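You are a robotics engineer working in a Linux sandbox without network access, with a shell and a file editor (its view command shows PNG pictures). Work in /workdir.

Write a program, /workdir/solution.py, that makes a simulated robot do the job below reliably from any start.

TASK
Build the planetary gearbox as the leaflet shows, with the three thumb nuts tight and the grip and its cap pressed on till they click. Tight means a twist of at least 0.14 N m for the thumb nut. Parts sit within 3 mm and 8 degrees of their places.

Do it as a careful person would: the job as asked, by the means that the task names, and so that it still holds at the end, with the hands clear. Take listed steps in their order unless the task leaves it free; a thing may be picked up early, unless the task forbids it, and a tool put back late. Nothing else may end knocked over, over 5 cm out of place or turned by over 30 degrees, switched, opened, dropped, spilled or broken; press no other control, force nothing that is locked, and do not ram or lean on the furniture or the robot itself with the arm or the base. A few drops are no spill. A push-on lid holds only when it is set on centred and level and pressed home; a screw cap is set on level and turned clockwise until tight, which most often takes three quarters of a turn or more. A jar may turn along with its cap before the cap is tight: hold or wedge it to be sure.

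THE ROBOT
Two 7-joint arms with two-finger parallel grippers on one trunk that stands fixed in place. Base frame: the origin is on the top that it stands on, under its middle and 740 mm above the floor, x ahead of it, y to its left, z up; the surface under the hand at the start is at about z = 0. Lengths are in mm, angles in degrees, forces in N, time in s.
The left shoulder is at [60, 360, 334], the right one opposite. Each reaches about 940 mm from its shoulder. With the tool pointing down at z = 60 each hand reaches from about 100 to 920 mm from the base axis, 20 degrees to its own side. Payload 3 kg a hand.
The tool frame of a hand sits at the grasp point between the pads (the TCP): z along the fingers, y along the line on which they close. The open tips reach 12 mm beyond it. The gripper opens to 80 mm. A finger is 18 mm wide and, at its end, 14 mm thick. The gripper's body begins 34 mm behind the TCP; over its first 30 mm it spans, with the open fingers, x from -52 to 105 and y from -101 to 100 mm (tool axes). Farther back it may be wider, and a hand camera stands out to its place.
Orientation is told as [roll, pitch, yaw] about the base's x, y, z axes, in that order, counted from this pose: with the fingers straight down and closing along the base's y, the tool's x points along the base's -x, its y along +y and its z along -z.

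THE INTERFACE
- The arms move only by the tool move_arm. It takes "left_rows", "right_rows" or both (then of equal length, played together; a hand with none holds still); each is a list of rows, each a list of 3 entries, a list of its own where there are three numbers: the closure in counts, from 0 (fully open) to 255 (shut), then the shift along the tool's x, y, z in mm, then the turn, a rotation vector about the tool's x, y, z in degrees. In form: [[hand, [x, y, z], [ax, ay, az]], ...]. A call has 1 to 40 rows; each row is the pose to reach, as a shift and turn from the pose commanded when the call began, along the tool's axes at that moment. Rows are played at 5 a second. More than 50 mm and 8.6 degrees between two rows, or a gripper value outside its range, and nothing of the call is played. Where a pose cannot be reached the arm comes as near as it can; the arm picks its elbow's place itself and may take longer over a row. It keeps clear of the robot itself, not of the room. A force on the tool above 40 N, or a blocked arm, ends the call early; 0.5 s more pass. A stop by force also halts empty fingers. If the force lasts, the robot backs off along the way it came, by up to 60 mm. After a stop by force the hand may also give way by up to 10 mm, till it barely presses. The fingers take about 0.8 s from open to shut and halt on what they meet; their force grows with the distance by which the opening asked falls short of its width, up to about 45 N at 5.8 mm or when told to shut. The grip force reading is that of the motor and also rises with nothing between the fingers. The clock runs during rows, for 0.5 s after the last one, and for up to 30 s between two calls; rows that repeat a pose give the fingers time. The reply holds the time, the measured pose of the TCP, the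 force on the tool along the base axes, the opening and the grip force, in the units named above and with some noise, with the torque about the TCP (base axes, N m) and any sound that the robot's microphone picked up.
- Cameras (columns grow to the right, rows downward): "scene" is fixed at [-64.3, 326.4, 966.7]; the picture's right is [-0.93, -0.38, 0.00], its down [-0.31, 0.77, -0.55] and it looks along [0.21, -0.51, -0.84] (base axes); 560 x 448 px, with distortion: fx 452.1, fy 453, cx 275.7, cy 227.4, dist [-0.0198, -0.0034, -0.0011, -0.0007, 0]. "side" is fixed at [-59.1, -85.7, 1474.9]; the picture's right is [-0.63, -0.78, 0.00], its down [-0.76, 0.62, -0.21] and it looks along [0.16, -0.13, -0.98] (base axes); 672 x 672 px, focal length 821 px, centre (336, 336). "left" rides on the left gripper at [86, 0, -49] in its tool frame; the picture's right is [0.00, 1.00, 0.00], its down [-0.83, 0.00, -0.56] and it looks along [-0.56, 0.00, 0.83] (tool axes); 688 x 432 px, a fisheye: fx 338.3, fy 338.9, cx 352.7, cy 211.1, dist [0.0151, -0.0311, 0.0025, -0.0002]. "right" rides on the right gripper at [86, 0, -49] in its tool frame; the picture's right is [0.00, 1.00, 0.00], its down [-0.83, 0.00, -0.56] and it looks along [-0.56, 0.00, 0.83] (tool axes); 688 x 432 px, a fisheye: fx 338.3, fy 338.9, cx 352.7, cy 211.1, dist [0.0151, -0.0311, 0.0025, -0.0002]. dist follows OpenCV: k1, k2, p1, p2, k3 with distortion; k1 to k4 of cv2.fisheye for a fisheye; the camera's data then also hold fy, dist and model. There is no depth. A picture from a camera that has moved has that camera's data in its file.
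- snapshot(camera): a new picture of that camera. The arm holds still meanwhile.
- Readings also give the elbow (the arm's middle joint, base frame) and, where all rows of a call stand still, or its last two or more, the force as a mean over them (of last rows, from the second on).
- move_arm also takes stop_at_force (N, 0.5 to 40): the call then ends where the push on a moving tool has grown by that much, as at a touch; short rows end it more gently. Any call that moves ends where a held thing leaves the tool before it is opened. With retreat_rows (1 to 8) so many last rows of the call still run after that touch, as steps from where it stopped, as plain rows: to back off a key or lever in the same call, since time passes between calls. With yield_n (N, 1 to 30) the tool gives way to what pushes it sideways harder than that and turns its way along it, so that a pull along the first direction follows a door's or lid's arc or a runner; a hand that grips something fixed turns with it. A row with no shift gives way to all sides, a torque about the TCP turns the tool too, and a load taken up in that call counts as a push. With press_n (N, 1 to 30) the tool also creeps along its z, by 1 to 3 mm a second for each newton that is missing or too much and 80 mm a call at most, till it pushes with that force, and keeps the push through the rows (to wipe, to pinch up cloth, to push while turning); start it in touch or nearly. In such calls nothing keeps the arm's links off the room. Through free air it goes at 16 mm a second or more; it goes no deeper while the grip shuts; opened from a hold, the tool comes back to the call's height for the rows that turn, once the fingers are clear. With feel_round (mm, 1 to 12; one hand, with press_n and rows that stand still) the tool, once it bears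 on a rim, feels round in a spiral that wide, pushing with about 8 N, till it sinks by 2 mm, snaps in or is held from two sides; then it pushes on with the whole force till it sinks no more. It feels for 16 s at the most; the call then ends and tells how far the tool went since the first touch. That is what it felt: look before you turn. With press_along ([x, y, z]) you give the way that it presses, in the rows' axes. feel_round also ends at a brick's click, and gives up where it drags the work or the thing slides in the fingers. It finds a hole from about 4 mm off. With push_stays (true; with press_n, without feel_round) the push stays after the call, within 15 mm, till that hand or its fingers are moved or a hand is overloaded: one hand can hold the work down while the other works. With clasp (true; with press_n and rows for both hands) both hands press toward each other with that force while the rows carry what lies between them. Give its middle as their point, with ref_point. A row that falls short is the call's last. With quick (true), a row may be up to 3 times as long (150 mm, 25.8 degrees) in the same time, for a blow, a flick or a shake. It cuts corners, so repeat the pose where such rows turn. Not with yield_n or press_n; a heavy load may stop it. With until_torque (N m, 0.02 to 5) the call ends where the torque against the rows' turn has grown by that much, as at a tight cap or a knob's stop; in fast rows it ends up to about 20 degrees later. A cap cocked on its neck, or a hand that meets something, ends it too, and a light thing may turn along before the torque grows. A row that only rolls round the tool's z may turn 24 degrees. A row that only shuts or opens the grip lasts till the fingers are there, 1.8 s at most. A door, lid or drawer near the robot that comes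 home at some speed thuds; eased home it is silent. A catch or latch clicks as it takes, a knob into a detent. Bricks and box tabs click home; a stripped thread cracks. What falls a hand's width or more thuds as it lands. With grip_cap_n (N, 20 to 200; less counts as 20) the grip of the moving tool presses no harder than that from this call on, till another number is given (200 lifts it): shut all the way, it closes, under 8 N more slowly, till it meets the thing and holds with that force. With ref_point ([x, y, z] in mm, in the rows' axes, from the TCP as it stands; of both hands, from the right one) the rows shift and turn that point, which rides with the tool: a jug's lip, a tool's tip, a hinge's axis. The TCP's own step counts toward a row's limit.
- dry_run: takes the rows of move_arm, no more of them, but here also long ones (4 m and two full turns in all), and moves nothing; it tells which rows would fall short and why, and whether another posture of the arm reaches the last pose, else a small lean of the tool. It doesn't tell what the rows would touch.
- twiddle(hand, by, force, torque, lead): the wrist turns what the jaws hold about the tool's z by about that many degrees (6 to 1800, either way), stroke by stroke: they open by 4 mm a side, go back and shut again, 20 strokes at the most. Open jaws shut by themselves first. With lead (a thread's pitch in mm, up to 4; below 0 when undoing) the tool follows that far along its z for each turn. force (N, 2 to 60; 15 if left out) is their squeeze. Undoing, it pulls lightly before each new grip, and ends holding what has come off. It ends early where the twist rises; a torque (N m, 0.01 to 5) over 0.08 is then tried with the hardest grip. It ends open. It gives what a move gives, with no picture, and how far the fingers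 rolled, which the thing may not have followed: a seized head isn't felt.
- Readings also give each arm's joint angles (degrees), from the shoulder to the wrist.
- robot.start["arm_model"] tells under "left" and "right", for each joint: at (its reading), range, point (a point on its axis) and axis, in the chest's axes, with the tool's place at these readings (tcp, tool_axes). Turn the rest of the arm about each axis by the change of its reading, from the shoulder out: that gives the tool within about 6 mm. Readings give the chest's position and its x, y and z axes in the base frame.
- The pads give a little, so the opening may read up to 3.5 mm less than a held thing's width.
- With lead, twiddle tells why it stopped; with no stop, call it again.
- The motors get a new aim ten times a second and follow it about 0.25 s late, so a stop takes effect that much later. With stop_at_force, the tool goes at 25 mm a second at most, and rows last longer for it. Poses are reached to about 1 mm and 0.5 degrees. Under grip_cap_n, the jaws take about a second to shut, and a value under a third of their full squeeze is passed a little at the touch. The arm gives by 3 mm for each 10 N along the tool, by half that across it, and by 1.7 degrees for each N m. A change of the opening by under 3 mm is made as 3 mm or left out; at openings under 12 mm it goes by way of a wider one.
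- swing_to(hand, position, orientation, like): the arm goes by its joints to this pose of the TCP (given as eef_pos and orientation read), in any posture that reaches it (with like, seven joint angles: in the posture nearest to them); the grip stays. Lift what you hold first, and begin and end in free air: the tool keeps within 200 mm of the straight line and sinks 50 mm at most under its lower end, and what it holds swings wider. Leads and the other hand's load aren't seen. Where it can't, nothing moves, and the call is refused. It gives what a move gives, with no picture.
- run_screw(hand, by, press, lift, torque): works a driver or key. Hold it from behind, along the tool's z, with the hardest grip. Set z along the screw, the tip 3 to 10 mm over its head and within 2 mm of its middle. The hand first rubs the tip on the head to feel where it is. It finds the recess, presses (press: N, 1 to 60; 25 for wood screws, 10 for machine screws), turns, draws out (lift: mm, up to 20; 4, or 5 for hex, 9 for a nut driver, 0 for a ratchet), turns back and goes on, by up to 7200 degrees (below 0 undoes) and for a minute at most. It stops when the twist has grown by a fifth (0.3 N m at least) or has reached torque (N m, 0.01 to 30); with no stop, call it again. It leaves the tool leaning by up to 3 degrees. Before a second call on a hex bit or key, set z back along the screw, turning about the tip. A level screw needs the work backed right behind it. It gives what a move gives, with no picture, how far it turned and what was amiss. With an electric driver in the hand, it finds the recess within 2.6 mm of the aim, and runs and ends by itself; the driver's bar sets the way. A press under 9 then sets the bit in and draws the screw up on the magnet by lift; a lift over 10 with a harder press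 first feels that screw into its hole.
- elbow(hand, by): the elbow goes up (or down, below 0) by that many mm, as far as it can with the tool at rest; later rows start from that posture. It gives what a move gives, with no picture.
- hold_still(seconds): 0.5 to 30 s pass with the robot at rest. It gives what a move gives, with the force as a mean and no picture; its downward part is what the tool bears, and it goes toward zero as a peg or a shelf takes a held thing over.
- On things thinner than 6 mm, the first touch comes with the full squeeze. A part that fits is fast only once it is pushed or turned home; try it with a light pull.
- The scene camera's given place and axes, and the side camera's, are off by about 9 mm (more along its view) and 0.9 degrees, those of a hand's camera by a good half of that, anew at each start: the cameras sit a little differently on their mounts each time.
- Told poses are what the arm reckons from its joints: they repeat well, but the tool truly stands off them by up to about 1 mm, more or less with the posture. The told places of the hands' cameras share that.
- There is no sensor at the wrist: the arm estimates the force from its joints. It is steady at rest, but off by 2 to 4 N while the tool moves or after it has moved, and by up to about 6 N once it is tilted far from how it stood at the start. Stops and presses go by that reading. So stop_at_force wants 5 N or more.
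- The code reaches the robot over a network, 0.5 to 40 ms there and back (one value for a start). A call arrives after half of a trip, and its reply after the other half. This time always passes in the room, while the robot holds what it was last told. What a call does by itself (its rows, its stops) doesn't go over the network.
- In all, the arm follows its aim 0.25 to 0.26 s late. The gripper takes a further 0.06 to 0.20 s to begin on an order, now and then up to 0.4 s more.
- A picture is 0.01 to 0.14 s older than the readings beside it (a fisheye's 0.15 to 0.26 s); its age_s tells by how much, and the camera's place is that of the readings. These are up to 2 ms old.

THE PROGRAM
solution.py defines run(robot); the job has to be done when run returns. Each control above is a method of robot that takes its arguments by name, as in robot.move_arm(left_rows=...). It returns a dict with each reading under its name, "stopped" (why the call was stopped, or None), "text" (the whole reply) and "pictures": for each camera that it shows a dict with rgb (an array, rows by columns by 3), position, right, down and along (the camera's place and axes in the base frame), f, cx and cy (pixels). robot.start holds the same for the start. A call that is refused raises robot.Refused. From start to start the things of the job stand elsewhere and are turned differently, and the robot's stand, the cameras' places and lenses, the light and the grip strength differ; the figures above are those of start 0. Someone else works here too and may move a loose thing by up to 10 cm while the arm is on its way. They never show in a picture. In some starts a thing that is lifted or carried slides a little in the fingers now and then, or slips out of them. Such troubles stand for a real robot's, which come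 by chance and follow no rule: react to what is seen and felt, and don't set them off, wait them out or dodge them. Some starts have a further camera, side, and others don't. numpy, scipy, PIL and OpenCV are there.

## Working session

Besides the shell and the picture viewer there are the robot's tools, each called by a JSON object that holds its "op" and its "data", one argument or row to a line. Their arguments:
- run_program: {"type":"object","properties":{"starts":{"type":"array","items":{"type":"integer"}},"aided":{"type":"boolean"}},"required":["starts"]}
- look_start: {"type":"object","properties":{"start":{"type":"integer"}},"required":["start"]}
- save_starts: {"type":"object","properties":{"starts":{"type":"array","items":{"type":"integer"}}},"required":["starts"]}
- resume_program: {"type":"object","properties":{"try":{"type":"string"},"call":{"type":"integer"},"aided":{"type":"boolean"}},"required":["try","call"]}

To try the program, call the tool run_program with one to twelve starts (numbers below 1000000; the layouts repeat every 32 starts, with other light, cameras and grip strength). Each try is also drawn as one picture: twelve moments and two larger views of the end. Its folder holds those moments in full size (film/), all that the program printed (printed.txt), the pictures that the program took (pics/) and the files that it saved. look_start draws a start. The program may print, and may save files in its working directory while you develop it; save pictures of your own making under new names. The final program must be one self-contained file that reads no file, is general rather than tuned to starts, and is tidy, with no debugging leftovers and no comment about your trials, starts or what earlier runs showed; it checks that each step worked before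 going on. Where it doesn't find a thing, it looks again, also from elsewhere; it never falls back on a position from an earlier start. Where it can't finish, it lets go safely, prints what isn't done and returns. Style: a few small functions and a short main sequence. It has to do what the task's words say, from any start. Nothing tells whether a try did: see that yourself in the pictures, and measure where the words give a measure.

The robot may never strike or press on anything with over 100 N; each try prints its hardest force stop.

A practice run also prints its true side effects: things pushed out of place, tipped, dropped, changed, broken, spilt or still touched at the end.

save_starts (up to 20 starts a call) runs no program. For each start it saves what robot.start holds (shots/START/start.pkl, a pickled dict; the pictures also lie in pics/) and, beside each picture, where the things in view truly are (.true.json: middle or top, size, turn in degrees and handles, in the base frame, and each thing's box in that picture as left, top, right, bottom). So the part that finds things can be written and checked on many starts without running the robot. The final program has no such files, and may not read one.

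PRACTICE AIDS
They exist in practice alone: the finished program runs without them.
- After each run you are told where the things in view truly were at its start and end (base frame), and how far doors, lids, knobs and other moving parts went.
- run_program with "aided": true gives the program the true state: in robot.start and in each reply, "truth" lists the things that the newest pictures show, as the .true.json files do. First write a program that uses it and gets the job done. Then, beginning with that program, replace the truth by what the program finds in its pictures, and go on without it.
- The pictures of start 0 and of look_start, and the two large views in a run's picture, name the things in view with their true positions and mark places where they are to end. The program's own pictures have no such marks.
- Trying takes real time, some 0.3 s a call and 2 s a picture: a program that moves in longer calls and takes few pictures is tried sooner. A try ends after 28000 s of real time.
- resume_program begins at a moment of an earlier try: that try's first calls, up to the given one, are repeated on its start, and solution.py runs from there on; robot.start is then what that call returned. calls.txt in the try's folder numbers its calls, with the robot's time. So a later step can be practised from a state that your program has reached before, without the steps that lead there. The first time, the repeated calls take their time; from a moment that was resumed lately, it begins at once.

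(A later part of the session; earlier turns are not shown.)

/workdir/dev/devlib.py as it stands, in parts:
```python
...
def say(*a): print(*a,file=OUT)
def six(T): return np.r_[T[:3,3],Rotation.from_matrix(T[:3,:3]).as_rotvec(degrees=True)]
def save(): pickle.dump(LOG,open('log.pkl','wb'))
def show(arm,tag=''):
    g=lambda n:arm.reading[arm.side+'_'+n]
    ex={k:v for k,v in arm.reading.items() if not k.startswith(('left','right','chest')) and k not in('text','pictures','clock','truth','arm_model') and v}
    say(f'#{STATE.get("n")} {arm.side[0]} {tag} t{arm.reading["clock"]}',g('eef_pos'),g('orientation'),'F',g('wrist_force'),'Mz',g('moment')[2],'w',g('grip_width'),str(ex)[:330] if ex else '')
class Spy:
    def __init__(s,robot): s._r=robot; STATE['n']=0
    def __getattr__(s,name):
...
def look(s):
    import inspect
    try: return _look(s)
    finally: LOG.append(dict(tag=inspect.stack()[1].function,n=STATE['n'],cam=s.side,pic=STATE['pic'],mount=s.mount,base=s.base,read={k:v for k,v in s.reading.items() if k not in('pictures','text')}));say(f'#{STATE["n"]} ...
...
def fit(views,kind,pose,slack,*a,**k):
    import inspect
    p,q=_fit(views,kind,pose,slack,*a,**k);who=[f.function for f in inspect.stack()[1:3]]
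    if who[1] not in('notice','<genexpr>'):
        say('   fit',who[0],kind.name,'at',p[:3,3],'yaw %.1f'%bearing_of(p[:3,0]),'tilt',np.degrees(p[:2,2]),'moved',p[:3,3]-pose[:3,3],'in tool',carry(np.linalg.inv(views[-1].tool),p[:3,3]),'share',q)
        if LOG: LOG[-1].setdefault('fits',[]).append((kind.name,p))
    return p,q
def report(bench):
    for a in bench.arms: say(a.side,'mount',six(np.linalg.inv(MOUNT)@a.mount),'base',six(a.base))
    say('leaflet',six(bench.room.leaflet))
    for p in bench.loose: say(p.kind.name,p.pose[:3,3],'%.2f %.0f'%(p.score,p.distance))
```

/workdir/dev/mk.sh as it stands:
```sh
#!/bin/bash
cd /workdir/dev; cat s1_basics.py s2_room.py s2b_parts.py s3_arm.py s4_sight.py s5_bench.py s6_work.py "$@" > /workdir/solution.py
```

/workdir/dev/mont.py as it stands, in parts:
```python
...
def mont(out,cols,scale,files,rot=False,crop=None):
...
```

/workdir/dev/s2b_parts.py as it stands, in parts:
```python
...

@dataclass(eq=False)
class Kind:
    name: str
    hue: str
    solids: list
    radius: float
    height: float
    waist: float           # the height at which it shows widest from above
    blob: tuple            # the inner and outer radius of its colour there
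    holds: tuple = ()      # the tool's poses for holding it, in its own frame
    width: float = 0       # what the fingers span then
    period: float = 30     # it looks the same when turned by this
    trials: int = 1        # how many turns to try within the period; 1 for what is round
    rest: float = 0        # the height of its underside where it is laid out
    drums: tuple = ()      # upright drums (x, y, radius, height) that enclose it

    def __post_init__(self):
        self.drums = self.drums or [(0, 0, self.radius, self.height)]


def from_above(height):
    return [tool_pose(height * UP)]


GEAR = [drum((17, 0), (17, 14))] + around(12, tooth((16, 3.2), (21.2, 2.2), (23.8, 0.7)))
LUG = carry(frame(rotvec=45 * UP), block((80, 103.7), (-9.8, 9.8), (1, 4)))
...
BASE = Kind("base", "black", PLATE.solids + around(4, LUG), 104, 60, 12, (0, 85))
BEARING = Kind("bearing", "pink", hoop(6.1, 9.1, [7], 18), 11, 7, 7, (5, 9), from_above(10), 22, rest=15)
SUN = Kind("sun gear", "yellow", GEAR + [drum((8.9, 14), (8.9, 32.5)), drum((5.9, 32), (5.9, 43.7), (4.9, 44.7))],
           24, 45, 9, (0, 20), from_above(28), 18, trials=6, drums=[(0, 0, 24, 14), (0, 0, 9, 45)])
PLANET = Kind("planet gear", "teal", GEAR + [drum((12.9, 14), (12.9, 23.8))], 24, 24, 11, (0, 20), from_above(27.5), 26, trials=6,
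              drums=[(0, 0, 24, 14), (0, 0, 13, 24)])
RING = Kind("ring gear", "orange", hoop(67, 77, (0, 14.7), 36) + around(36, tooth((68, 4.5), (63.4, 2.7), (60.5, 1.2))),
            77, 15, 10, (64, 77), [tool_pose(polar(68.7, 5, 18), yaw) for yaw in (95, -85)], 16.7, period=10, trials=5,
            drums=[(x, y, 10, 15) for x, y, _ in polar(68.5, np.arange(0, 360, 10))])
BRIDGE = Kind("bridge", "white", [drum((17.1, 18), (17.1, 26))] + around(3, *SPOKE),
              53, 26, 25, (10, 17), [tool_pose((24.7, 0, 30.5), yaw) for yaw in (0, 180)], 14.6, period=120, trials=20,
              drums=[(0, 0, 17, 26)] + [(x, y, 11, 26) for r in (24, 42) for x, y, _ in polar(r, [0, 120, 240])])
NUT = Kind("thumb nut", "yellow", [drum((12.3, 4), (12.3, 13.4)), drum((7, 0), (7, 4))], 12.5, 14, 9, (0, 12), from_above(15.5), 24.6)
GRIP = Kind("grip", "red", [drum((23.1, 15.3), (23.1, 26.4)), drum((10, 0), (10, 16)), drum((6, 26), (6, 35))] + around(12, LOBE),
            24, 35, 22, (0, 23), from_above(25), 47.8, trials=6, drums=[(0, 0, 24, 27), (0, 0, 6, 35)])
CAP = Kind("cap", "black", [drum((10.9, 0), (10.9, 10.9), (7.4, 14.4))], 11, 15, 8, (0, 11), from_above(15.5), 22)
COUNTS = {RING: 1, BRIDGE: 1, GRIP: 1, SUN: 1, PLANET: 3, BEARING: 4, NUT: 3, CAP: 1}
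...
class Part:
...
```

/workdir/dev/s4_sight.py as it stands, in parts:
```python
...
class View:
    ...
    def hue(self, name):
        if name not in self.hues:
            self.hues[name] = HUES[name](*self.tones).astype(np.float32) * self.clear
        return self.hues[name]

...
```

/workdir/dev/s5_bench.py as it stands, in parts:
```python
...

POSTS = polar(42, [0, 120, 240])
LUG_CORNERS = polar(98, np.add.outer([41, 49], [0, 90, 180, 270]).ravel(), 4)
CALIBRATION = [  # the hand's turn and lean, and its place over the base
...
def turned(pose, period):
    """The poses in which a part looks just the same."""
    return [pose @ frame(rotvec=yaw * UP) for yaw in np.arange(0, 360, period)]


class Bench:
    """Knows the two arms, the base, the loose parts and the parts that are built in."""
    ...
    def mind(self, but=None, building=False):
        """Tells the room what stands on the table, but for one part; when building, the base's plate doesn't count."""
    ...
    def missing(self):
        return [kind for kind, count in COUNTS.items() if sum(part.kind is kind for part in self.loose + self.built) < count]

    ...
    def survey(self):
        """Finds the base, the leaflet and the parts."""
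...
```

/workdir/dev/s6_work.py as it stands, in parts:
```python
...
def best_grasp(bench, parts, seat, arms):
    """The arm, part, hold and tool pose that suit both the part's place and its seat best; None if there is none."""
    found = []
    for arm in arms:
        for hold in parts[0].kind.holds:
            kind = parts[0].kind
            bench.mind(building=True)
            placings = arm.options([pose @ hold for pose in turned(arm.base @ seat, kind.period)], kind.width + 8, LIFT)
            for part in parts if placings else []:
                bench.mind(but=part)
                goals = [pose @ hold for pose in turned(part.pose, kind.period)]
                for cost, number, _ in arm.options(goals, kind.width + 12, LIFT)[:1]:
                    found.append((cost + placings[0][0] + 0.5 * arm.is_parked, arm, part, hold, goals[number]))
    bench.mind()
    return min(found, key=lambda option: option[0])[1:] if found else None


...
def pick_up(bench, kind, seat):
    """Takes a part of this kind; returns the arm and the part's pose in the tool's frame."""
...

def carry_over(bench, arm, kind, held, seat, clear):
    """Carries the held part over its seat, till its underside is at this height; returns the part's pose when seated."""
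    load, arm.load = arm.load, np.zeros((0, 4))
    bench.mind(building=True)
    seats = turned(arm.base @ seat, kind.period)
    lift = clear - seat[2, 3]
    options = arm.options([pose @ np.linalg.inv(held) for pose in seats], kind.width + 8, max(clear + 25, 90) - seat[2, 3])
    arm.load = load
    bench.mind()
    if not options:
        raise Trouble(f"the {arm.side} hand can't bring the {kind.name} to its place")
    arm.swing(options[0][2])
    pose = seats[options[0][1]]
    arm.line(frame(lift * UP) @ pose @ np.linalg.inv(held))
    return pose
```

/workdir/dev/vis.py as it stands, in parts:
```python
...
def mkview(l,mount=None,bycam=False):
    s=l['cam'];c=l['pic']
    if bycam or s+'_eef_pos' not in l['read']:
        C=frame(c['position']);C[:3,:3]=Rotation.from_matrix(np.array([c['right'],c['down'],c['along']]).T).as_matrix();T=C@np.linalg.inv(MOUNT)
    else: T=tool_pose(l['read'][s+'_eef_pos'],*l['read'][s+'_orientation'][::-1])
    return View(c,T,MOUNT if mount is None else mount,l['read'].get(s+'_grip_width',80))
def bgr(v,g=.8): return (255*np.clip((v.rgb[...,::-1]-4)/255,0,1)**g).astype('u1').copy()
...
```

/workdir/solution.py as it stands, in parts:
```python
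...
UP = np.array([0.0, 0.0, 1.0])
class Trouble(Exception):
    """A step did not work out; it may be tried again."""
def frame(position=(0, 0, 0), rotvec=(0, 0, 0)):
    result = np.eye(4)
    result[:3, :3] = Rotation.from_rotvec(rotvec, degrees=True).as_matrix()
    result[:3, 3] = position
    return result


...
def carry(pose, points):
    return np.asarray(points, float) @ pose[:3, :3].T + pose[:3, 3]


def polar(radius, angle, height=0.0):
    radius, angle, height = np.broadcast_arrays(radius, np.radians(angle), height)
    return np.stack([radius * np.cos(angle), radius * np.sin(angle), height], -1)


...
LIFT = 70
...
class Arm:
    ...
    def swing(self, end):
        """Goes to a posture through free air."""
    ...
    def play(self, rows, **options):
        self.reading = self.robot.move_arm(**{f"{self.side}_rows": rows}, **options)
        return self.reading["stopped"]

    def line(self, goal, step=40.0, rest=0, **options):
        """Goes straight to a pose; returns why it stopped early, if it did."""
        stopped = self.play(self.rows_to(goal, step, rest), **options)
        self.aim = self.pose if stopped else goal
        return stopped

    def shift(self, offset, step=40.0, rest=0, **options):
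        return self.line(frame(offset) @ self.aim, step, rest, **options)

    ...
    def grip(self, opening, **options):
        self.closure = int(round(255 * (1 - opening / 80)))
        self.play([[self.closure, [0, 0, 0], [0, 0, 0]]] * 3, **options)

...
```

View /workdir/start0/pics/000_side.png

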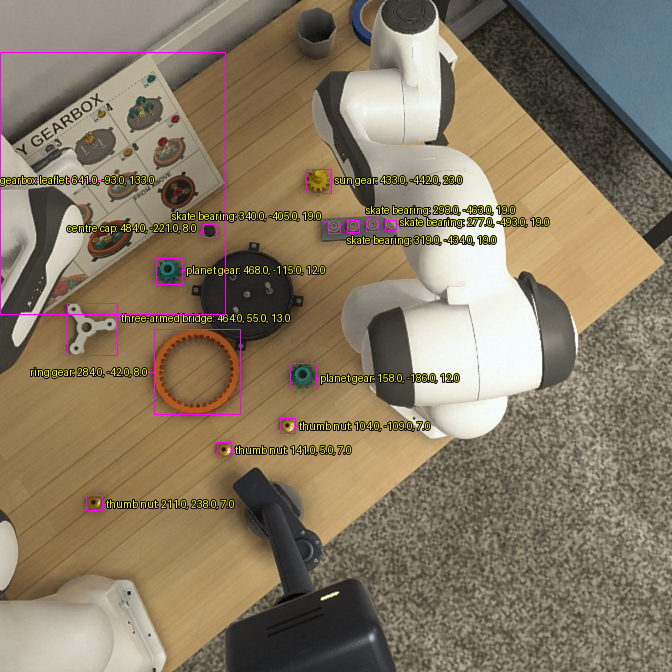

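```bash
cd /workdir; cat runs/011_start2/out.txt | tail -50; cat dev/vis.py dev/off.py dev/mont.py; ls runs/011_start23 runs/011_start23/pics | head -60
```

```text
   fit calibrate base at [289.8   50.33  -0.18] yaw -0.2 tilt [0. 0.] moved [-0.35 -0.18  0.81] in tool [ 0.09 -1.07 99.58] share [0.97 0.87 0.95 0.96 0.96 0.83 0.84 0.86 0.69]
#81 picture 22 outlook
#84 picture 23 outlook
#87 picture 24 outlook
right mount [-5.2   0.06 -7.49 -0.12 -0.52 -0.21] base [289.75  49.76  -0.65   0.     0.     0.05]
left mount [  1.92  -5.24 -11.67   0.2   -0.26   0.44] base [289.8   50.33  -0.18   0.     0.    -0.17]
leaflet [497.47  84.41   0.     0.     0.    -1.  ]
cap [457.08 -43.27   0.  ] 1.00 380
bridge [123.54  59.31   0.  ] 0.98 340
grip [352.92 -96.99   0.  ] 1.00 319
planet gear [ 270.38 -318.01    0.  ] 0.95 365
planet gear [ 381.23 -237.11    0.  ] 0.72 354
bearing [ 217.56 -179.85   15.  ] 0.89 286
bearing [ 198.48 -149.22   15.  ] 0.95 279
bearing [ 178.5 -120.2   15. ] 0.86 277
bearing [158.29 -90.39  15.  ] 0.78 279
sun gear [417.2   33.78   0.  ] 0.94 380
planet gear [437.04 190.08   0.  ] 0.84 335
thumb nut [433.4   94.11   0.  ] 0.94 356
thumb nut [411.3  253.62   0.  ] 0.94 333
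ring gear [249.71 301.91   0.  ] 0.99 409
thumb nut [324.54 457.78   0.  ] 1.00 329
===== bearing [ 0.   0.  14.5  0.   0.   0. ]
#88 l move_  t111.5 [297.7, 570.4, 307.8] [7.8, 39.8, 49.2] F [0.4, 1.9, -0.3] Mz 0.24 w 33.5 
#92 picture 25 approach
#93 l move_  t119.1 [198.5, -149.5, 38.0] [-0.1, 0.1, -60.0] F [-0.1, -0.2, 0.4] Mz -0.05 w 33.5 
#94 l move_ stop_at_force=12 t120.1 [198.5, -149.8, 24.5] [-0.1, 0.1, -60.0] F [-0.2, 0.4, 1.5] Mz 0.01 w 33.5 
#96 picture 26 pick_up
   fit pick_up bearing at [ 198.3  -149.89   14.91] yaw 0.0 tilt [0. 0.] moved [-0.02 -0.11 -0.09] in tool [ 0.   -0.2   9.79] share [0.99 0.99]
#97 l move_  t122.7 [198.5, -149.8, 24.7] [-0.1, 0.1, -60.0] F [-0.1, 0.4, 1.6] Mz 0.02 w 20.5 
#99 picture 27 pick_up
   fit pick_up bearing at [ 198.51 -149.91   14.91] yaw 0.0 tilt [0. 0.] moved [ 0.21 -0.02  0.  ] in tool [-0.12 -0.03  9.79] share [1.]
#100 l move_  t124.7 [198.2, -149.6, 95.2] [-0.1, 0.2, -60.0] F [-1.1, -1.1, -0.4] Mz 0.05 w 20.5 
held [ -0.12  -0.03   9.79  89.93 155.77  -0.06]
#102 picture 28 insert
   fit insert bearing at [ 198.17 -149.98   85.16] yaw 0.0 tilt [-0.09  0.16] moved [ 0.05 -0.07 -0.05] in tool [-0.2  -0.01  9.84] share [1.]
#105 l move_  t129.4 [289.6, 50.6, 37.4] [-0.1, 0.0, -60.2] F [-0.1, 1.0, -0.6] Mz -0.17 w 20.5 
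#107 picture 29 insert
   fit insert bearing at [289.3   51.02  28.33] yaw -0.2 tilt [ 0.56 -0.97] moved [-0.32  0.54  0.42] in tool [ 0.51 -0.04  9.37] share [0.57]
#108 l move_ stop_at_force=12 t132.3 [289.9, 50.2, 24.5] [0.0, 0.0, -60.2] F [0.1, 1.2, -0.5] Mz 0.05 w 20.5 {'stopped': "stopped in row 5 (left hand): the force on the tool changed by as much as was asked; the commanded pose now lies on the row's line, as far along as the tool got", 'stopped in row 5 (left hand)': "the force on the tool changed by as much as was asked; the commanded pose now lies on the row's line, as far along as the
   underside [ 0.14 -0.25 14.9 ]
#110 picture 30 insert
#111 l move_  t134.6 [289.9, 50.3, 24.5] [0.0, 0.0, -60.2] F [0.4, 1.3, -0.6] Mz 0.05 w 30.6 
#113 picture 31 leave
#114 l move_  t136.6 [289.8, 51.1, 94.4] [-0.1, 0.0, -60.1] F [0.9, -1.6, 1.2] Mz -0.06 w 30.6 
#116 picture 32 leave
   fit leave bearing at [289.8   50.33  14.3 ] yaw -0.2 tilt [0. 0.] moved [ 0.    0.   -0.02] in tool [-0.39 -0.32 80.11] share [0.99]
   fit leave bearing at [290.1   50.19  13.99] yaw -0.2 tilt [0. 0.] moved [ 0.3  -0.14 -0.3 ] in tool [-0.66 -0.12 80.41] share [0.26 1.  ]
   SEATED [ 0.3  -0.14 14.18  0.    0.   -0.  ]
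===== bearing [42.   0.  14.5  0.   0.   0. ]
exec(open('/workdir/dev/off.py').read()); exec(open('/workdir/dev/s2b_parts.py').read()); exec(open('/workdir/dev/s4_sight.py').read())
from mont import mont
def calmount(side):
    x=pickle.load(open(f'/workdir/dev/cal23_{side}.pkl','rb'))[0]; return MOUNT@frame(x[:3],x[3:])
def mkview(l,mount=None,bycam=False):
    s=l['cam'];c=l['pic']
    if bycam or s+'_eef_pos' not in l['read']:
        C=frame(c['position']);C[:3,:3]=Rotation.from_matrix(np.array([c['right'],c['down'],c['along']]).T).as_matrix();T=C@np.linalg.inv(MOUNT)
    else: T=tool_pose(l['read'][s+'_eef_pos'],*l['read'][s+'_orientation'][::-1])
    return View(c,T,MOUNT if mount is None else mount,l['read'].get(s+'_grip_width',80))
def bgr(v,g=.8): return (255*np.clip((v.rgb[...,::-1]-4)/255,0,1)**g).astype('u1').copy()
NAMES={'skate bearing':BEARING,'sun gear':SUN,'planet gear':PLANET,'ring gear':RING,'three-armed bridge':BRIDGE,'thumb nut':NUT,'hand grip':GRIP,'centre cap':CAP}
def draw(im,v,kind,pose,col=(0,255,0),k=1):
    pts,_=outline(v,kind.solids,pose)
    for q in v.project(carry(pose,pts)): cv2.circle(im,tuple(((q+.5)*k-.5).round().astype(int).tolist()),0,col,-1)
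def closeup(v,kind,pose,size=300,text=''):
    pts,_=outline(v,kind.solids,pose);px=v.project(carry(pose,pts));px=px[(px>0).all(1)&(px<[688,432]).all(1)]
    if not len(px): px=np.array([[0,0],[688,432]])
    c=(px.min(0)+px.max(0))/2;h=max(np.ptp(px,axis=0))/2+14;k=size/(2*h)
    M=np.array([[k,0,size/2-k*c[0]],[0,k,size/2-k*c[1]]]);im=cv2.warpAffine(bgr(v),M,(size,size),flags=cv2.INTER_CUBIC)
    for q in px: cv2.circle(im,tuple((M@[*q,1]).round().astype(int).tolist()),0,(0,255,0),-1)
    cv2.putText(im,text,(2,12),0,.42,(255,255,0));return im
import glob,json,pickle,time,sys
exec(''.join(open('/workdir/dev/'+f).read() for f in('s1_basics.py','s2_room.py','s3_arm.py')))
class Rb:pass
def truth(s):
    allt={}
    for f in sorted(glob.glob(f'/workdir/shots/{s%32}/pics/*.true.json')):
        for x in json.load(open(f))['things']: allt[(x['name'],tuple(x['centre']))]=x
    return list(allt.values())
def arms(s):
    r=Rb();r.start=pickle.load(open(f'/workdir/shots/{s}/start.pkl','rb'));room=Room();L=Arm(r,'left',room);R=Arm(r,'right',room);L.other=R;R.other=L
    for A in(L,R): A.reading=dict(A.reading);A.reading[A.side+'_joint angles']=PARKED
    return room,L,R
np.set_printoptions(suppress=True,precision=1,linewidth=200)
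import sys,cv2,numpy as np
# usage: mont.py out cols scale [rot] files...
def mont(out,cols,scale,files,rot=False,crop=None):
    ims=[]
    for f in files:
        im=cv2.imread(f) if isinstance(f,str) else f
        if crop: im=im[crop[1]:crop[3],crop[0]:crop[2]]
        if rot: im=im[::-1,::-1]
        im=cv2.resize(im,None,fx=scale,fy=scale,interpolation=cv2.INTER_CUBIC if scale>1 else cv2.INTER_AREA)
        if isinstance(f,str): cv2.putText(im,f.split('/')[-1][:-4],(4,14),0,.5,(255,255,0),1)
        ims.append(im)
    h=max(i.shape[0] for i in ims);w=max(i.shape[1] for i in ims)
    R=-(-len(ims)//cols);W=np.zeros((R*h,cols*w,3),np.uint8)
    for k,i in enumerate(ims): W[(k//cols)*h:(k//cols)*h+i.shape[0],(k%cols)*w:(k%cols)*w+i.shape[1]]=i
    cv2.imwrite(out,W)
if __name__=='__main__':
    a=sys.argv[1:];out,cols,scale=a[0],int(a[1]),float(a[2]);a=a[3:];rot=False;crop=None
    if a[0]=='rot':rot=True;a=a[1:]
    if a[0].startswith('crop='):crop=[int(v) for v in a[0][5:].split(',')];a=a[1:]
    mont(out,cols,scale,a,rot,crop)
runs/011_start23:
calls.txt
film
film.png
log.pkl
out.txt
pics
printed.txt
solution.py

runs/011_start23/pics:
000_left.json
000_left.png
000_right.json
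000_right.png
000_scene.json
000_scene.png
000_side.json
000_side.png
008_right.json
008_right.png
012_right.json
012_right.png
015_right.json
015_right.png
019_right.json
019_right.png
022_right.json
022_right.png
026_right.json
026_right.png
029_right.json
029_right.png
033_right.json
033_right.png
036_right.json
036_right.png
044_right.json
044_right.png
050_right.json
050_right.png
054_right.json
054_right.png
057_right.json
057_right.png
062_left.json
062_left.png
066_left.json
066_left.png
069_left.json
069_left.png
073_left.json
073_left.png
076_left.json
076_left.png
080_left.json
080_left.png
083_left.json
083_left.png
087_left.json
```

```bash
cd /workdir; ls runs/003_start0 runs/003_start0/pics; ls *.png /tmp/*.png 2>/dev/null | head -80
```

```text
runs/003_start0:
calls.txt
film
film.png
pics
printed.txt
solution.py

runs/003_start0/pics:
000_left.json
000_left.png
000_right.json
000_right.png
000_scene.json
000_scene.png
000_side.json
000_side.png
003_left.json
003_left.png
005_left.json
005_left.png
008_left.json
008_left.png
010_left.json
010_left.png
012_left.json
012_left.png
014_left.json
014_left.png
017_left.json
017_left.png
020_left.json
020_left.png
023_left.json
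023_left.png
026_left.json
026_left.png
030_left.json
030_left.png
032_left.json
032_left.png
034_right.json
034_right.png
038_right.json
038_right.png
040_right.json
040_right.png
/tmp/a.png
/tmp/b.png
/tmp/m0.png
/tmp/m1.png
/tmp/m2.png
```

```bash
cd /workdir; python3 dev/mont.py /tmp/a.png 4 0.5 runs/003_start0/pics/0{03,05,08,10,12,14,17,20,23,26,30,32}_left.png
```

```text
(no output)
```

View /tmp/a.png

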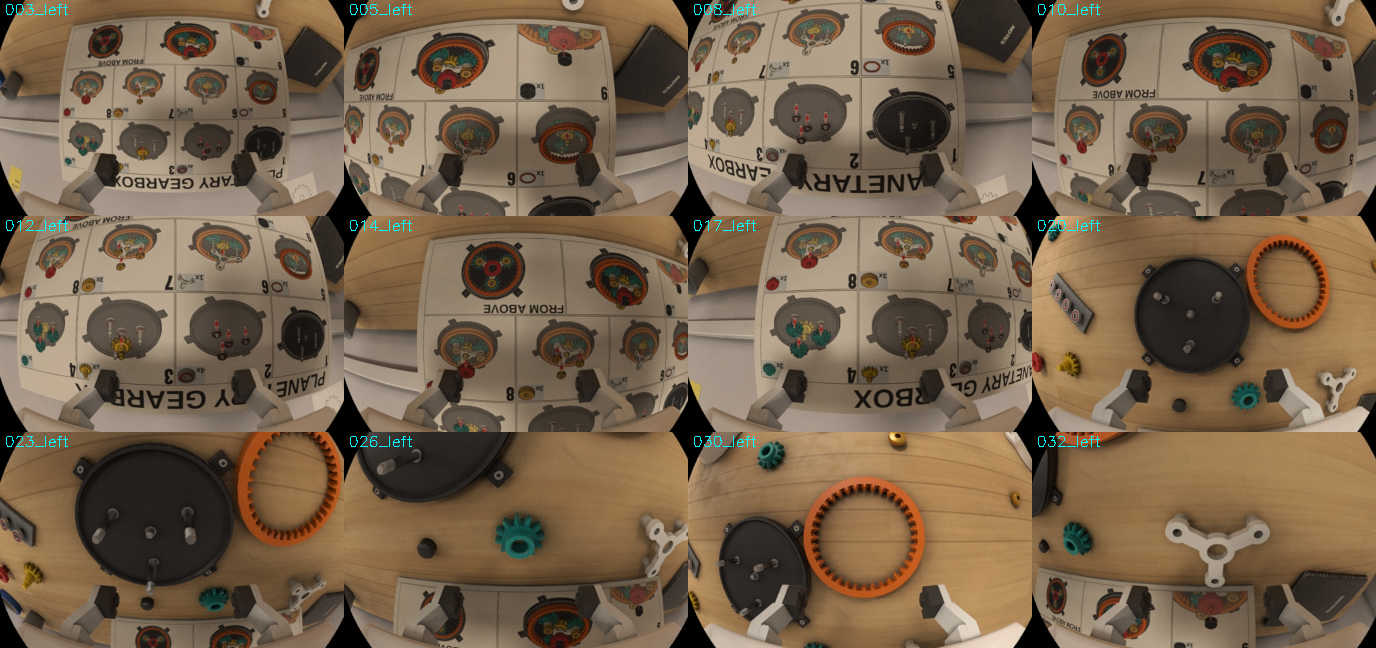

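```bash
cd /workdir/dev; cat > t6.py <<'E'
exec(open('/workdir/dev/vis.py').read())
L=pickle.load(open('/workdir/runs/011_start23/log.pkl','rb'))
ims=[]
for i in (27,28,29,30,31,32):
    l=L[i];v=mkview(l,l['mount']);im=bgr(v)
    ims.append(im[130:432,170:540])
for i in (28,29,31):
    l=L[i];v=mkview(l,l['mount']);ims.append(cv2.cvtColor((255*v.hue('pink')).astype('u1'),cv2.COLOR_GRAY2BGR)[130:432,170:540])
mont('/tmp/a.png',3,1.2,ims)
E
python3 t6.py
```

```text
(no output)
```

View /tmp/a.png

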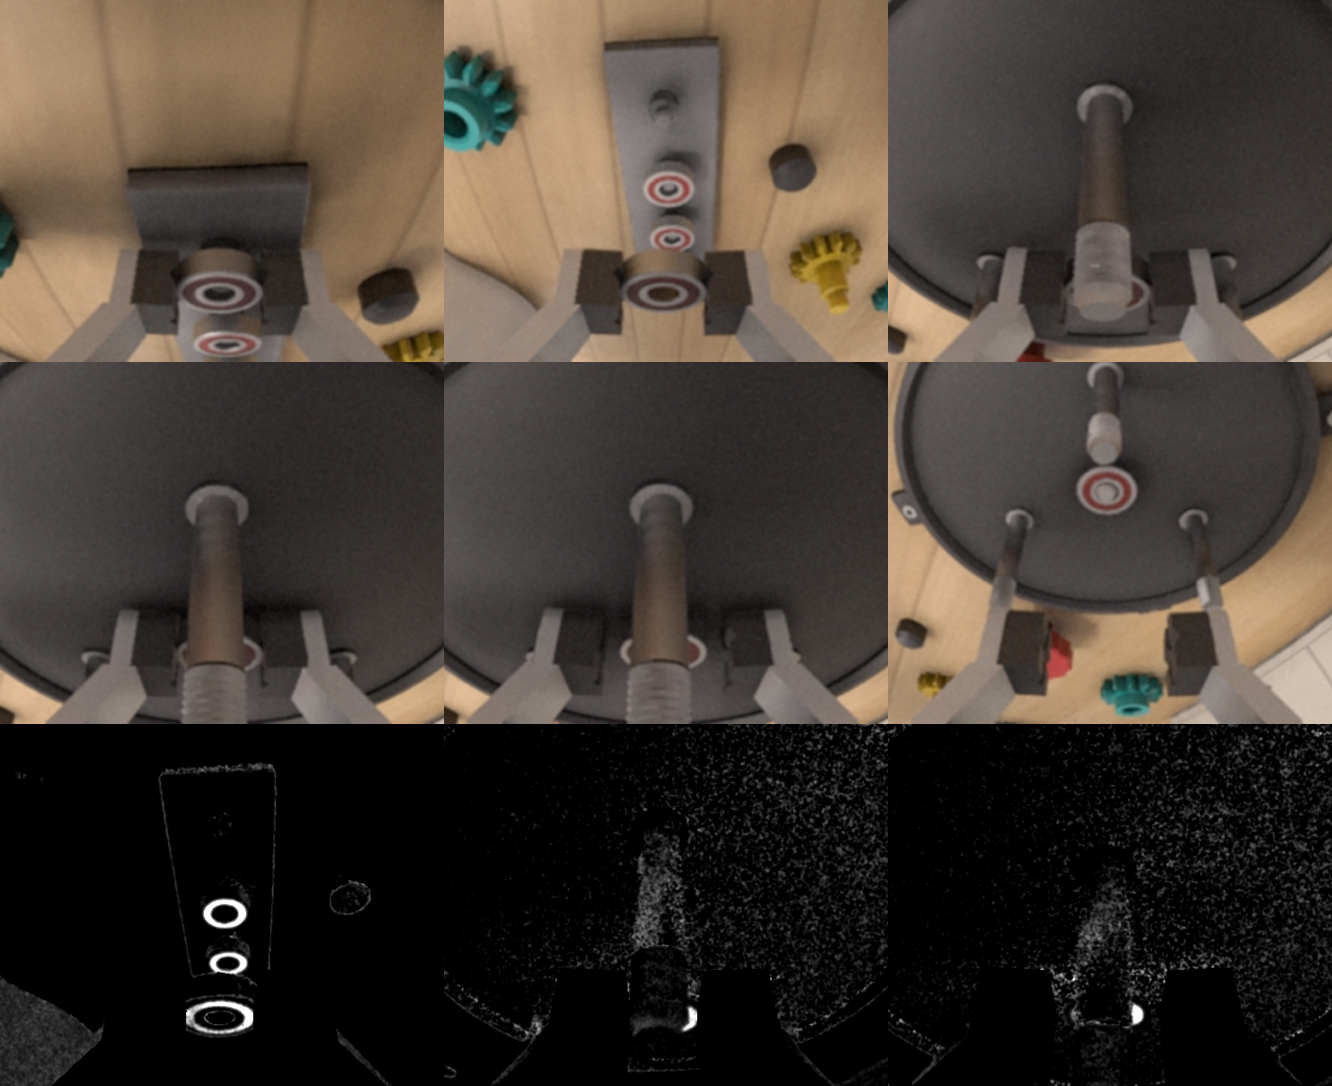

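```bash
cd /workdir; tail -22 runs/011_start23/calls.txt | cut -c1-150; tail -20 runs/011_start23/printed.txt | cut -c1-400
```

```text
95 120.9 s hold_still
96 120.9 s snapshot
97 122.5 s move_arm
98 123.6 s hold_still
99 123.6 s snapshot
100 124.6 s move_arm
101 125.6 s hold_still
102 125.6 s snapshot
103 126.9 s swing_to
104 128.2 s swing_to
105 129.1 s move_arm
106 130.1 s hold_still
107 130.1 s snapshot
108 131.7 s move_arm
109 132.8 s hold_still
110 132.8 s snapshot
111 134.6 s move_arm
112 135.6 s hold_still
113 135.6 s snapshot
114 136.6 s move_arm
115 137.6 s hold_still
116 137.6 s snapshot
missing [] 15
Traceback (most recent call last):
  File "solution.py", line 984, in run
    for p in POSTS: insert(bench,BEARING,frame(p+14.5*UP),65)
                    ~~~~~~^^^^^^^^^^^^^^^^^^^^^^^^^^^^^^^^^^^
  File "solution.py", line 959, in insert
    arm,held=pick_up(bench,kind,seat); say('held',six(held))
             ~~~~~~~^^^^^^^^^^^^^^^^^
  File "solution.py", line 877, in pick_up
    arm, part, hold, view = approach(bench, kind, seat)
                            ~~~~~~~~^^^^^^^^^^^^^^^^^^^
  File "solution.py", line 852, in approach
    raise Trouble(f"no hand can take the {kind.name}")
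<run_path>.Trouble: no hand can take the bearing
```

```bash
cd /workdir/dev; python3 - <<'E'
import re
s=open('s6_work.py').read()
s=s.replace("arm.base @ seat, kind.period)], kind.width + 8, LIFT)","arm.base @ seat.release, kind.period)], kind.width + 8, seat.lift)")
a=s.index('def carry_over')
s=s[:a]+'''def carry_over(bench, arm, seat, held):
    """Carries the held part high over its seat; returns the pose that the part is to have in it."""
    kind, load, arm.load = seat.kind, arm.load, np.zeros((0, 4))
    bench.mind(building=True)
    poses = turned(arm.base @ seat.release, kind.period)
    options = arm.options([pose @ np.linalg.inv(held) for pose in poses], kind.width + 8, seat.lift)
    arm.load = load
    bench.mind()
    if not options:
        raise Trouble(f"the {arm.side} hand can't bring the {kind.name} to its place")
    arm.swing(options[0][2])
    return poses[options[0][1]]
'''
open('s6_work.py','w').write(s)
s=open('s2b_parts.py').read()
s=s.replace("24, 35, 22, (0, 23), from_above(25)","24, 35, 22, (0, 23), from_above(28.5)")
s+='''
@dataclass(eq=False)
class Seat:
    kind: Kind
    pose: np.ndarray       # in the base's frame
    entry: float           # the height of the part's underside where it first meets something
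    short: float = 0       # it is let go this much above its place

    @property
    def release(self):
        return frame(self.short * UP) @ self.pose

    @property
    def lift(self):
        """From there up to where it is clear of the posts and all else."""
        return max(self.entry, 60) + 22 - self.release[2, 3]


POSTS = polar(42, [0, 120, 240])
SEATS = ([Seat(BEARING, frame(14.5 * UP), 22)] + [Seat(BEARING, frame(post + 14.5 * UP), 60, 5) for post in POSTS]
         + [Seat(SUN, frame(13 * UP), 22)] + [Seat(PLANET, frame(post + 13 * UP, 15 * UP), 60) for post in POSTS]
         + [Seat(RING, frame(12.5 * UP), 27), Seat(BRIDGE, frame(21.5 * UP), 60)]
         + [Seat(NUT, frame(post + 47.5 * UP), 60) for post in POSTS]
         + [Seat(GRIP, frame(47.5 * UP), 58), Seat(CAP, frame(74 * UP), 83)])
'''
open('s2b_parts.py','w').write(s)
s=open('s5_bench.py').read()
s=s.replace("POSTS = polar(42, [0, 120, 240])\n","")
open('s5_bench.py','w').write(s)
E
cat >> devlib.py <<'E'
KINDS={k.name:k for k in COUNTS}
def checkpoint(bench,tag,**extra):
    P=lambda ps:[(p.kind.name,p.pose,p.score,p.distance) for p in ps]
    d=dict(n=STATE['n'],start={k:v for k,v in STATE['start'].items() if k!='pictures'},base=bench.base,loose=P(bench.loose),built=P(bench.built),pegs=bench.pegs,room=dict(vars(bench.room)),extra=extra,
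        arms=[{k:({a:b for a,b in v.items() if a!='pictures'} if k=='reading' else v) for k,v in vars(a).items() if k in('reading','aim','closure','load','mount','base')} for a in bench.arms])
    pickle.dump(d,open(f'ck_{STATE["n"]}.pkl','wb')); say('CHECKPOINT',STATE['n'],tag)
def restore(robot,path):
    d=pickle.load(open(path,'rb'))
    class R:
        start=d['start']
        def __getattr__(s,n): return getattr(robot,n)
    b=Bench(Spy(R()));STATE['n']=d['n']
    P=lambda ps:[Part(KINDS[n],*r) for n,*r in ps]
    b.base,b.loose,b.built,b.pegs=d['base'],P(d['loose']),P(d['built']),d['pegs'];vars(b.room).update(d['room'])
    for a,x in zip(b.arms,d['arms']): vars(a).update(x)
    return b,d['extra']
E
sed -i "s/def __init__(s,robot): s._r=robot; STATE\['n'\]=0/def __init__(s,robot): s._r=robot; STATE['n']=0; STATE['start']=robot.start/" devlib.py
sed -i "s/if k not in('text','pictures','clock','truth','arm_model') and v}/XX/; s/k not in('text','pictures','clock','truth','arm_model') and v}/k not in('text','pictures','clock','truth','arm_model') and not k.startswith('stopped ') and v}/; s/str(ex)\[:330\]/str(ex).replace(\"; the commanded pose now lies on the row's line, as far along as the tool got\",'').replace('the force on the tool changed by as much as was asked','FORCE')[:330]/" devlib.py
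cat > e8.py <<'E'
def insert(bench,seat,force=12):
    kind=seat.kind
    say('=====',kind.name,six(seat.pose)); checkpoint(bench,kind.name)
    arm,held=pick_up(bench,kind,seat); say('held',six(held))
    pose=carry_over(bench,arm,seat,held)
    v=arm.look(); p,q=fit([v],kind,v.tool@held,[1,1,1,0,3,3*(kind.trials>1)],pivot=v.tool)
    fit([v],BASE,arm.base,[2,2,0,0,0,0])
    checkpoint(bench,'over '+kind.name,held=held,pose=pose,side=arm.side)
    goal=pose@np.linalg.inv(held)
    arm.line(frame((seat.entry+5-pose[2,3])*UP)@goal)
    under=lambda:carry(np.linalg.inv(arm.base),(arm.pose@held)[:3,3])
    deep=-3*(seat.short==0)
    st=arm.line(frame(deep*UP)@goal,4,stop_at_force=force); say('   underside',under())
    if under()[2]>seat.release[2,3]+3:
        arm.look()
        arm.play([[255,[0,0,0],[0,0,0]]]*3,press_n=10,feel_round=3); arm.aim=arm.pose; say('   underside',under())
        st=arm.line(frame((goal[2,3]+deep-arm.aim[2,3])*UP)@arm.aim,4,stop_at_force=force); say('   underside',under())
    arm.look()
    arm.load=np.zeros((0,4))
    leave(bench,arm,seat,arm.base@seat.pose@np.linalg.inv(arm.base@seat.release)@pose if 0 else frame(-seat.short*UP)@pose)
def leave(bench,arm,seat,pose):
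    kind=seat.kind
    arm.grip(kind.width+8)
    arm.shift(seat.lift*UP); v2=arm.look()
    p,q=fit([v2],kind,pose,[0,0,5,0,0,5*(kind.trials>1)],(8,4,2)); say('   SEATED',six(np.linalg.inv(arm.base)@p))
    bench.built.append(Part(kind,seat.pose)); bench.mind()
def run(robot):
    bench=Bench(Spy(robot))
    try:
        bench.survey(); report(bench); print('missing',[k.name for k in bench.missing()],len(bench.loose))
        for seat in SEATS[:10]: insert(bench,seat)
        checkpoint(bench,'end')
    finally: save()
E
./mk.sh devlib.py e8.py; python3 -c "import ast;ast.parse(open('/workdir/solution.py').read())"
```

```text
(no output)
```

{"op": "run_program", "data": {
  "starts": [23,2]
}}

```text
start 23: the program ran to its end; ended at 366 s after 333 calls; force stops 0; side effects: none; picture: runs/012_start23/film.png
truly, at the start (base frame, mm): skate bearing middle [231.0, -149.0, 19.0], turned -87.0 degrees; skate bearing middle [234.0, -185.0, 19.0], turned -87.0 degrees; skate bearing middle [236.0, -221.0, 19.0], turned -87.0 degrees; skate bearing middle [238.0, -257.0, 19.0], turned -87.0 degrees; sun gear middle [334.0, -269.0, 23.0], turned 57.0 degrees; planet gear middle [425.0, -339.0, 12.0], turned -56.0 degrees; planet gear middle [144.0, -151.0, 12.0], turned -130.0 degrees; planet gear middle [459.0, -170.0, 12.0], turned 49.0 degrees; ring gear middle [166.0, 101.0, 8.0], turned 71.0 degrees; three-armed bridge middle [371.0, 364.0, 13.0], turned 26.0 degrees; thumb nut middle [474.0, 123.0, 7.0], turned -44.0 degrees; thumb nut middle [389.0, 257.0, 7.0], turned -110.0 degrees; thumb nut middle [315.0, 234.0, 7.0], turned 90.0 degrees; hand grip middle [363.0, -128.0, 18.0], turned -161.0 degrees; centre cap middle [293.0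, -188.0, 8.0], turned -140.0 degrees; gearbox leaflet middle [624.0, -6.0, 133.0], turned -89.0 degrees
truly, at the end (base frame, mm): skate bearing middle [340.0, 0.0, 18.0], turned -57.0 degrees; skate bearing middle [382.0, 0.0, 18.0], turned -57.0 degrees; skate bearing middle [319.0, 36.0, 18.0], turned -57.0 degrees; skate bearing middle [319.0, -37.0, 18.0], turned -57.0 degrees; sun gear middle [340.0, 0.0, 36.0], turned 60.0 degrees; planet gear middle [319.0, -37.0, 26.0], turned -91.0 degrees; planet gear middle [319.0, 36.0, 26.0], turned -90.0 degrees; planet gear middle [382.0, 0.0, 26.0], turned 90.0 degrees; ring gear middle [340.0, 1.0, 20.0], turned 50.0 degrees; three-armed bridge middle [334.0, 9.0, 34.0], turned 30.0 degrees; thumb nut middle [474.0, 123.0, 7.0], turned -44.0 degrees; thumb nut middle [389.0, 257.0, 7.0], turned -110.0 degrees; thumb nut middle [315.0, 234.0, 7.0], turned 90.0 degrees; hand grip middle [363.0, -128.0, 18.0], turned -161.0 degrees; centre cap middle [293.0, -188.0, 8.0], turned -140.0 degrees; bearing holder middle [234.0, -202.0, 10.0], turned -87.0 degrees
missing [] 15

start 2: the program ran to its end; ended at 371 s after 337 calls; force stops 1, the hardest at 40 N; side effects: none; picture: runs/012_start2/film.png
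truly, at the start (base frame, mm): skate bearing middle [158.0, -91.0, 19.0], turned -56.0 degrees; skate bearing middle [178.0, -120.0, 19.0], turned -56.0 degrees; skate bearing middle [198.0, -150.0, 19.0], turned -56.0 degrees; skate bearing middle [219.0, -180.0, 19.0], turned -56.0 degrees; sun gear middle [419.0, 34.0, 23.0], turned -88.0 degrees; planet gear middle [382.0, -237.0, 12.0], turned -83.0 degrees; planet gear middle [272.0, -317.0, 12.0], turned -53.0 degrees; planet gear middle [439.0, 191.0, 12.0], turned 152.0 degrees; ring gear middle [251.0, 303.0, 8.0], turned -33.0 degrees; three-armed bridge middle [132.0, 66.0, 13.0], turned -43.0 degrees; thumb nut middle [324.0, 460.0, 7.0], turned -37.0 degrees; thumb nut middle [412.0, 254.0, 7.0], turned -89.0 degrees; thumb nut middle [435.0, 95.0, 7.0], turned 173.0 degrees; hand grip middle [354.0, -96.0, 18.0], turned -155.0 degrees; centre cap middle [459.0, -43.0, 8.0], turned 170.0 degrees; gearbox leaflet middle [593.0, 83.0, 133.0], turned -91.0 degrees
truly, at the end (base frame, mm): skate bearing middle [269.0, 14.0, 18.0], turned -26.0 degrees; skate bearing middle [269.0, 86.0, 18.0], turned -59.0 degrees; skate bearing middle [290.0, 50.0, 18.0], turned -56.0 degrees; skate bearing middle [332.0, 50.0, 18.0], turned -26.0 degrees; sun gear middle [290.0, 50.0, 36.0], turned -120.0 degrees; planet gear middle [269.0, 86.0, 26.0], turned -59.0 degrees; planet gear middle [269.0, 14.0, 26.0], turned -90.0 degrees; planet gear middle [332.0, 50.0, 26.0], turned 149.0 degrees; ring gear middle [290.0, 50.0, 20.0], turned -60.0 degrees; three-armed bridge middle [285.0, 41.0, 34.0], turned 150.0 degrees; thumb nut middle [324.0, 460.0, 7.0], turned -37.0 degrees; thumb nut middle [412.0, 254.0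, 7.0], turned -89.0 degrees; thumb nut middle [435.0, 95.0, 7.0], turned 173.0 degrees; hand grip middle [354.0, -96.0, 18.0], turned -155.0 degrees; centre cap middle [459.0, -43.0, 8.0], turned 170.0 degrees; bearing holder middle [187.0, -135.0, 10.0], turned -55.0 degrees
missing [] 15
```

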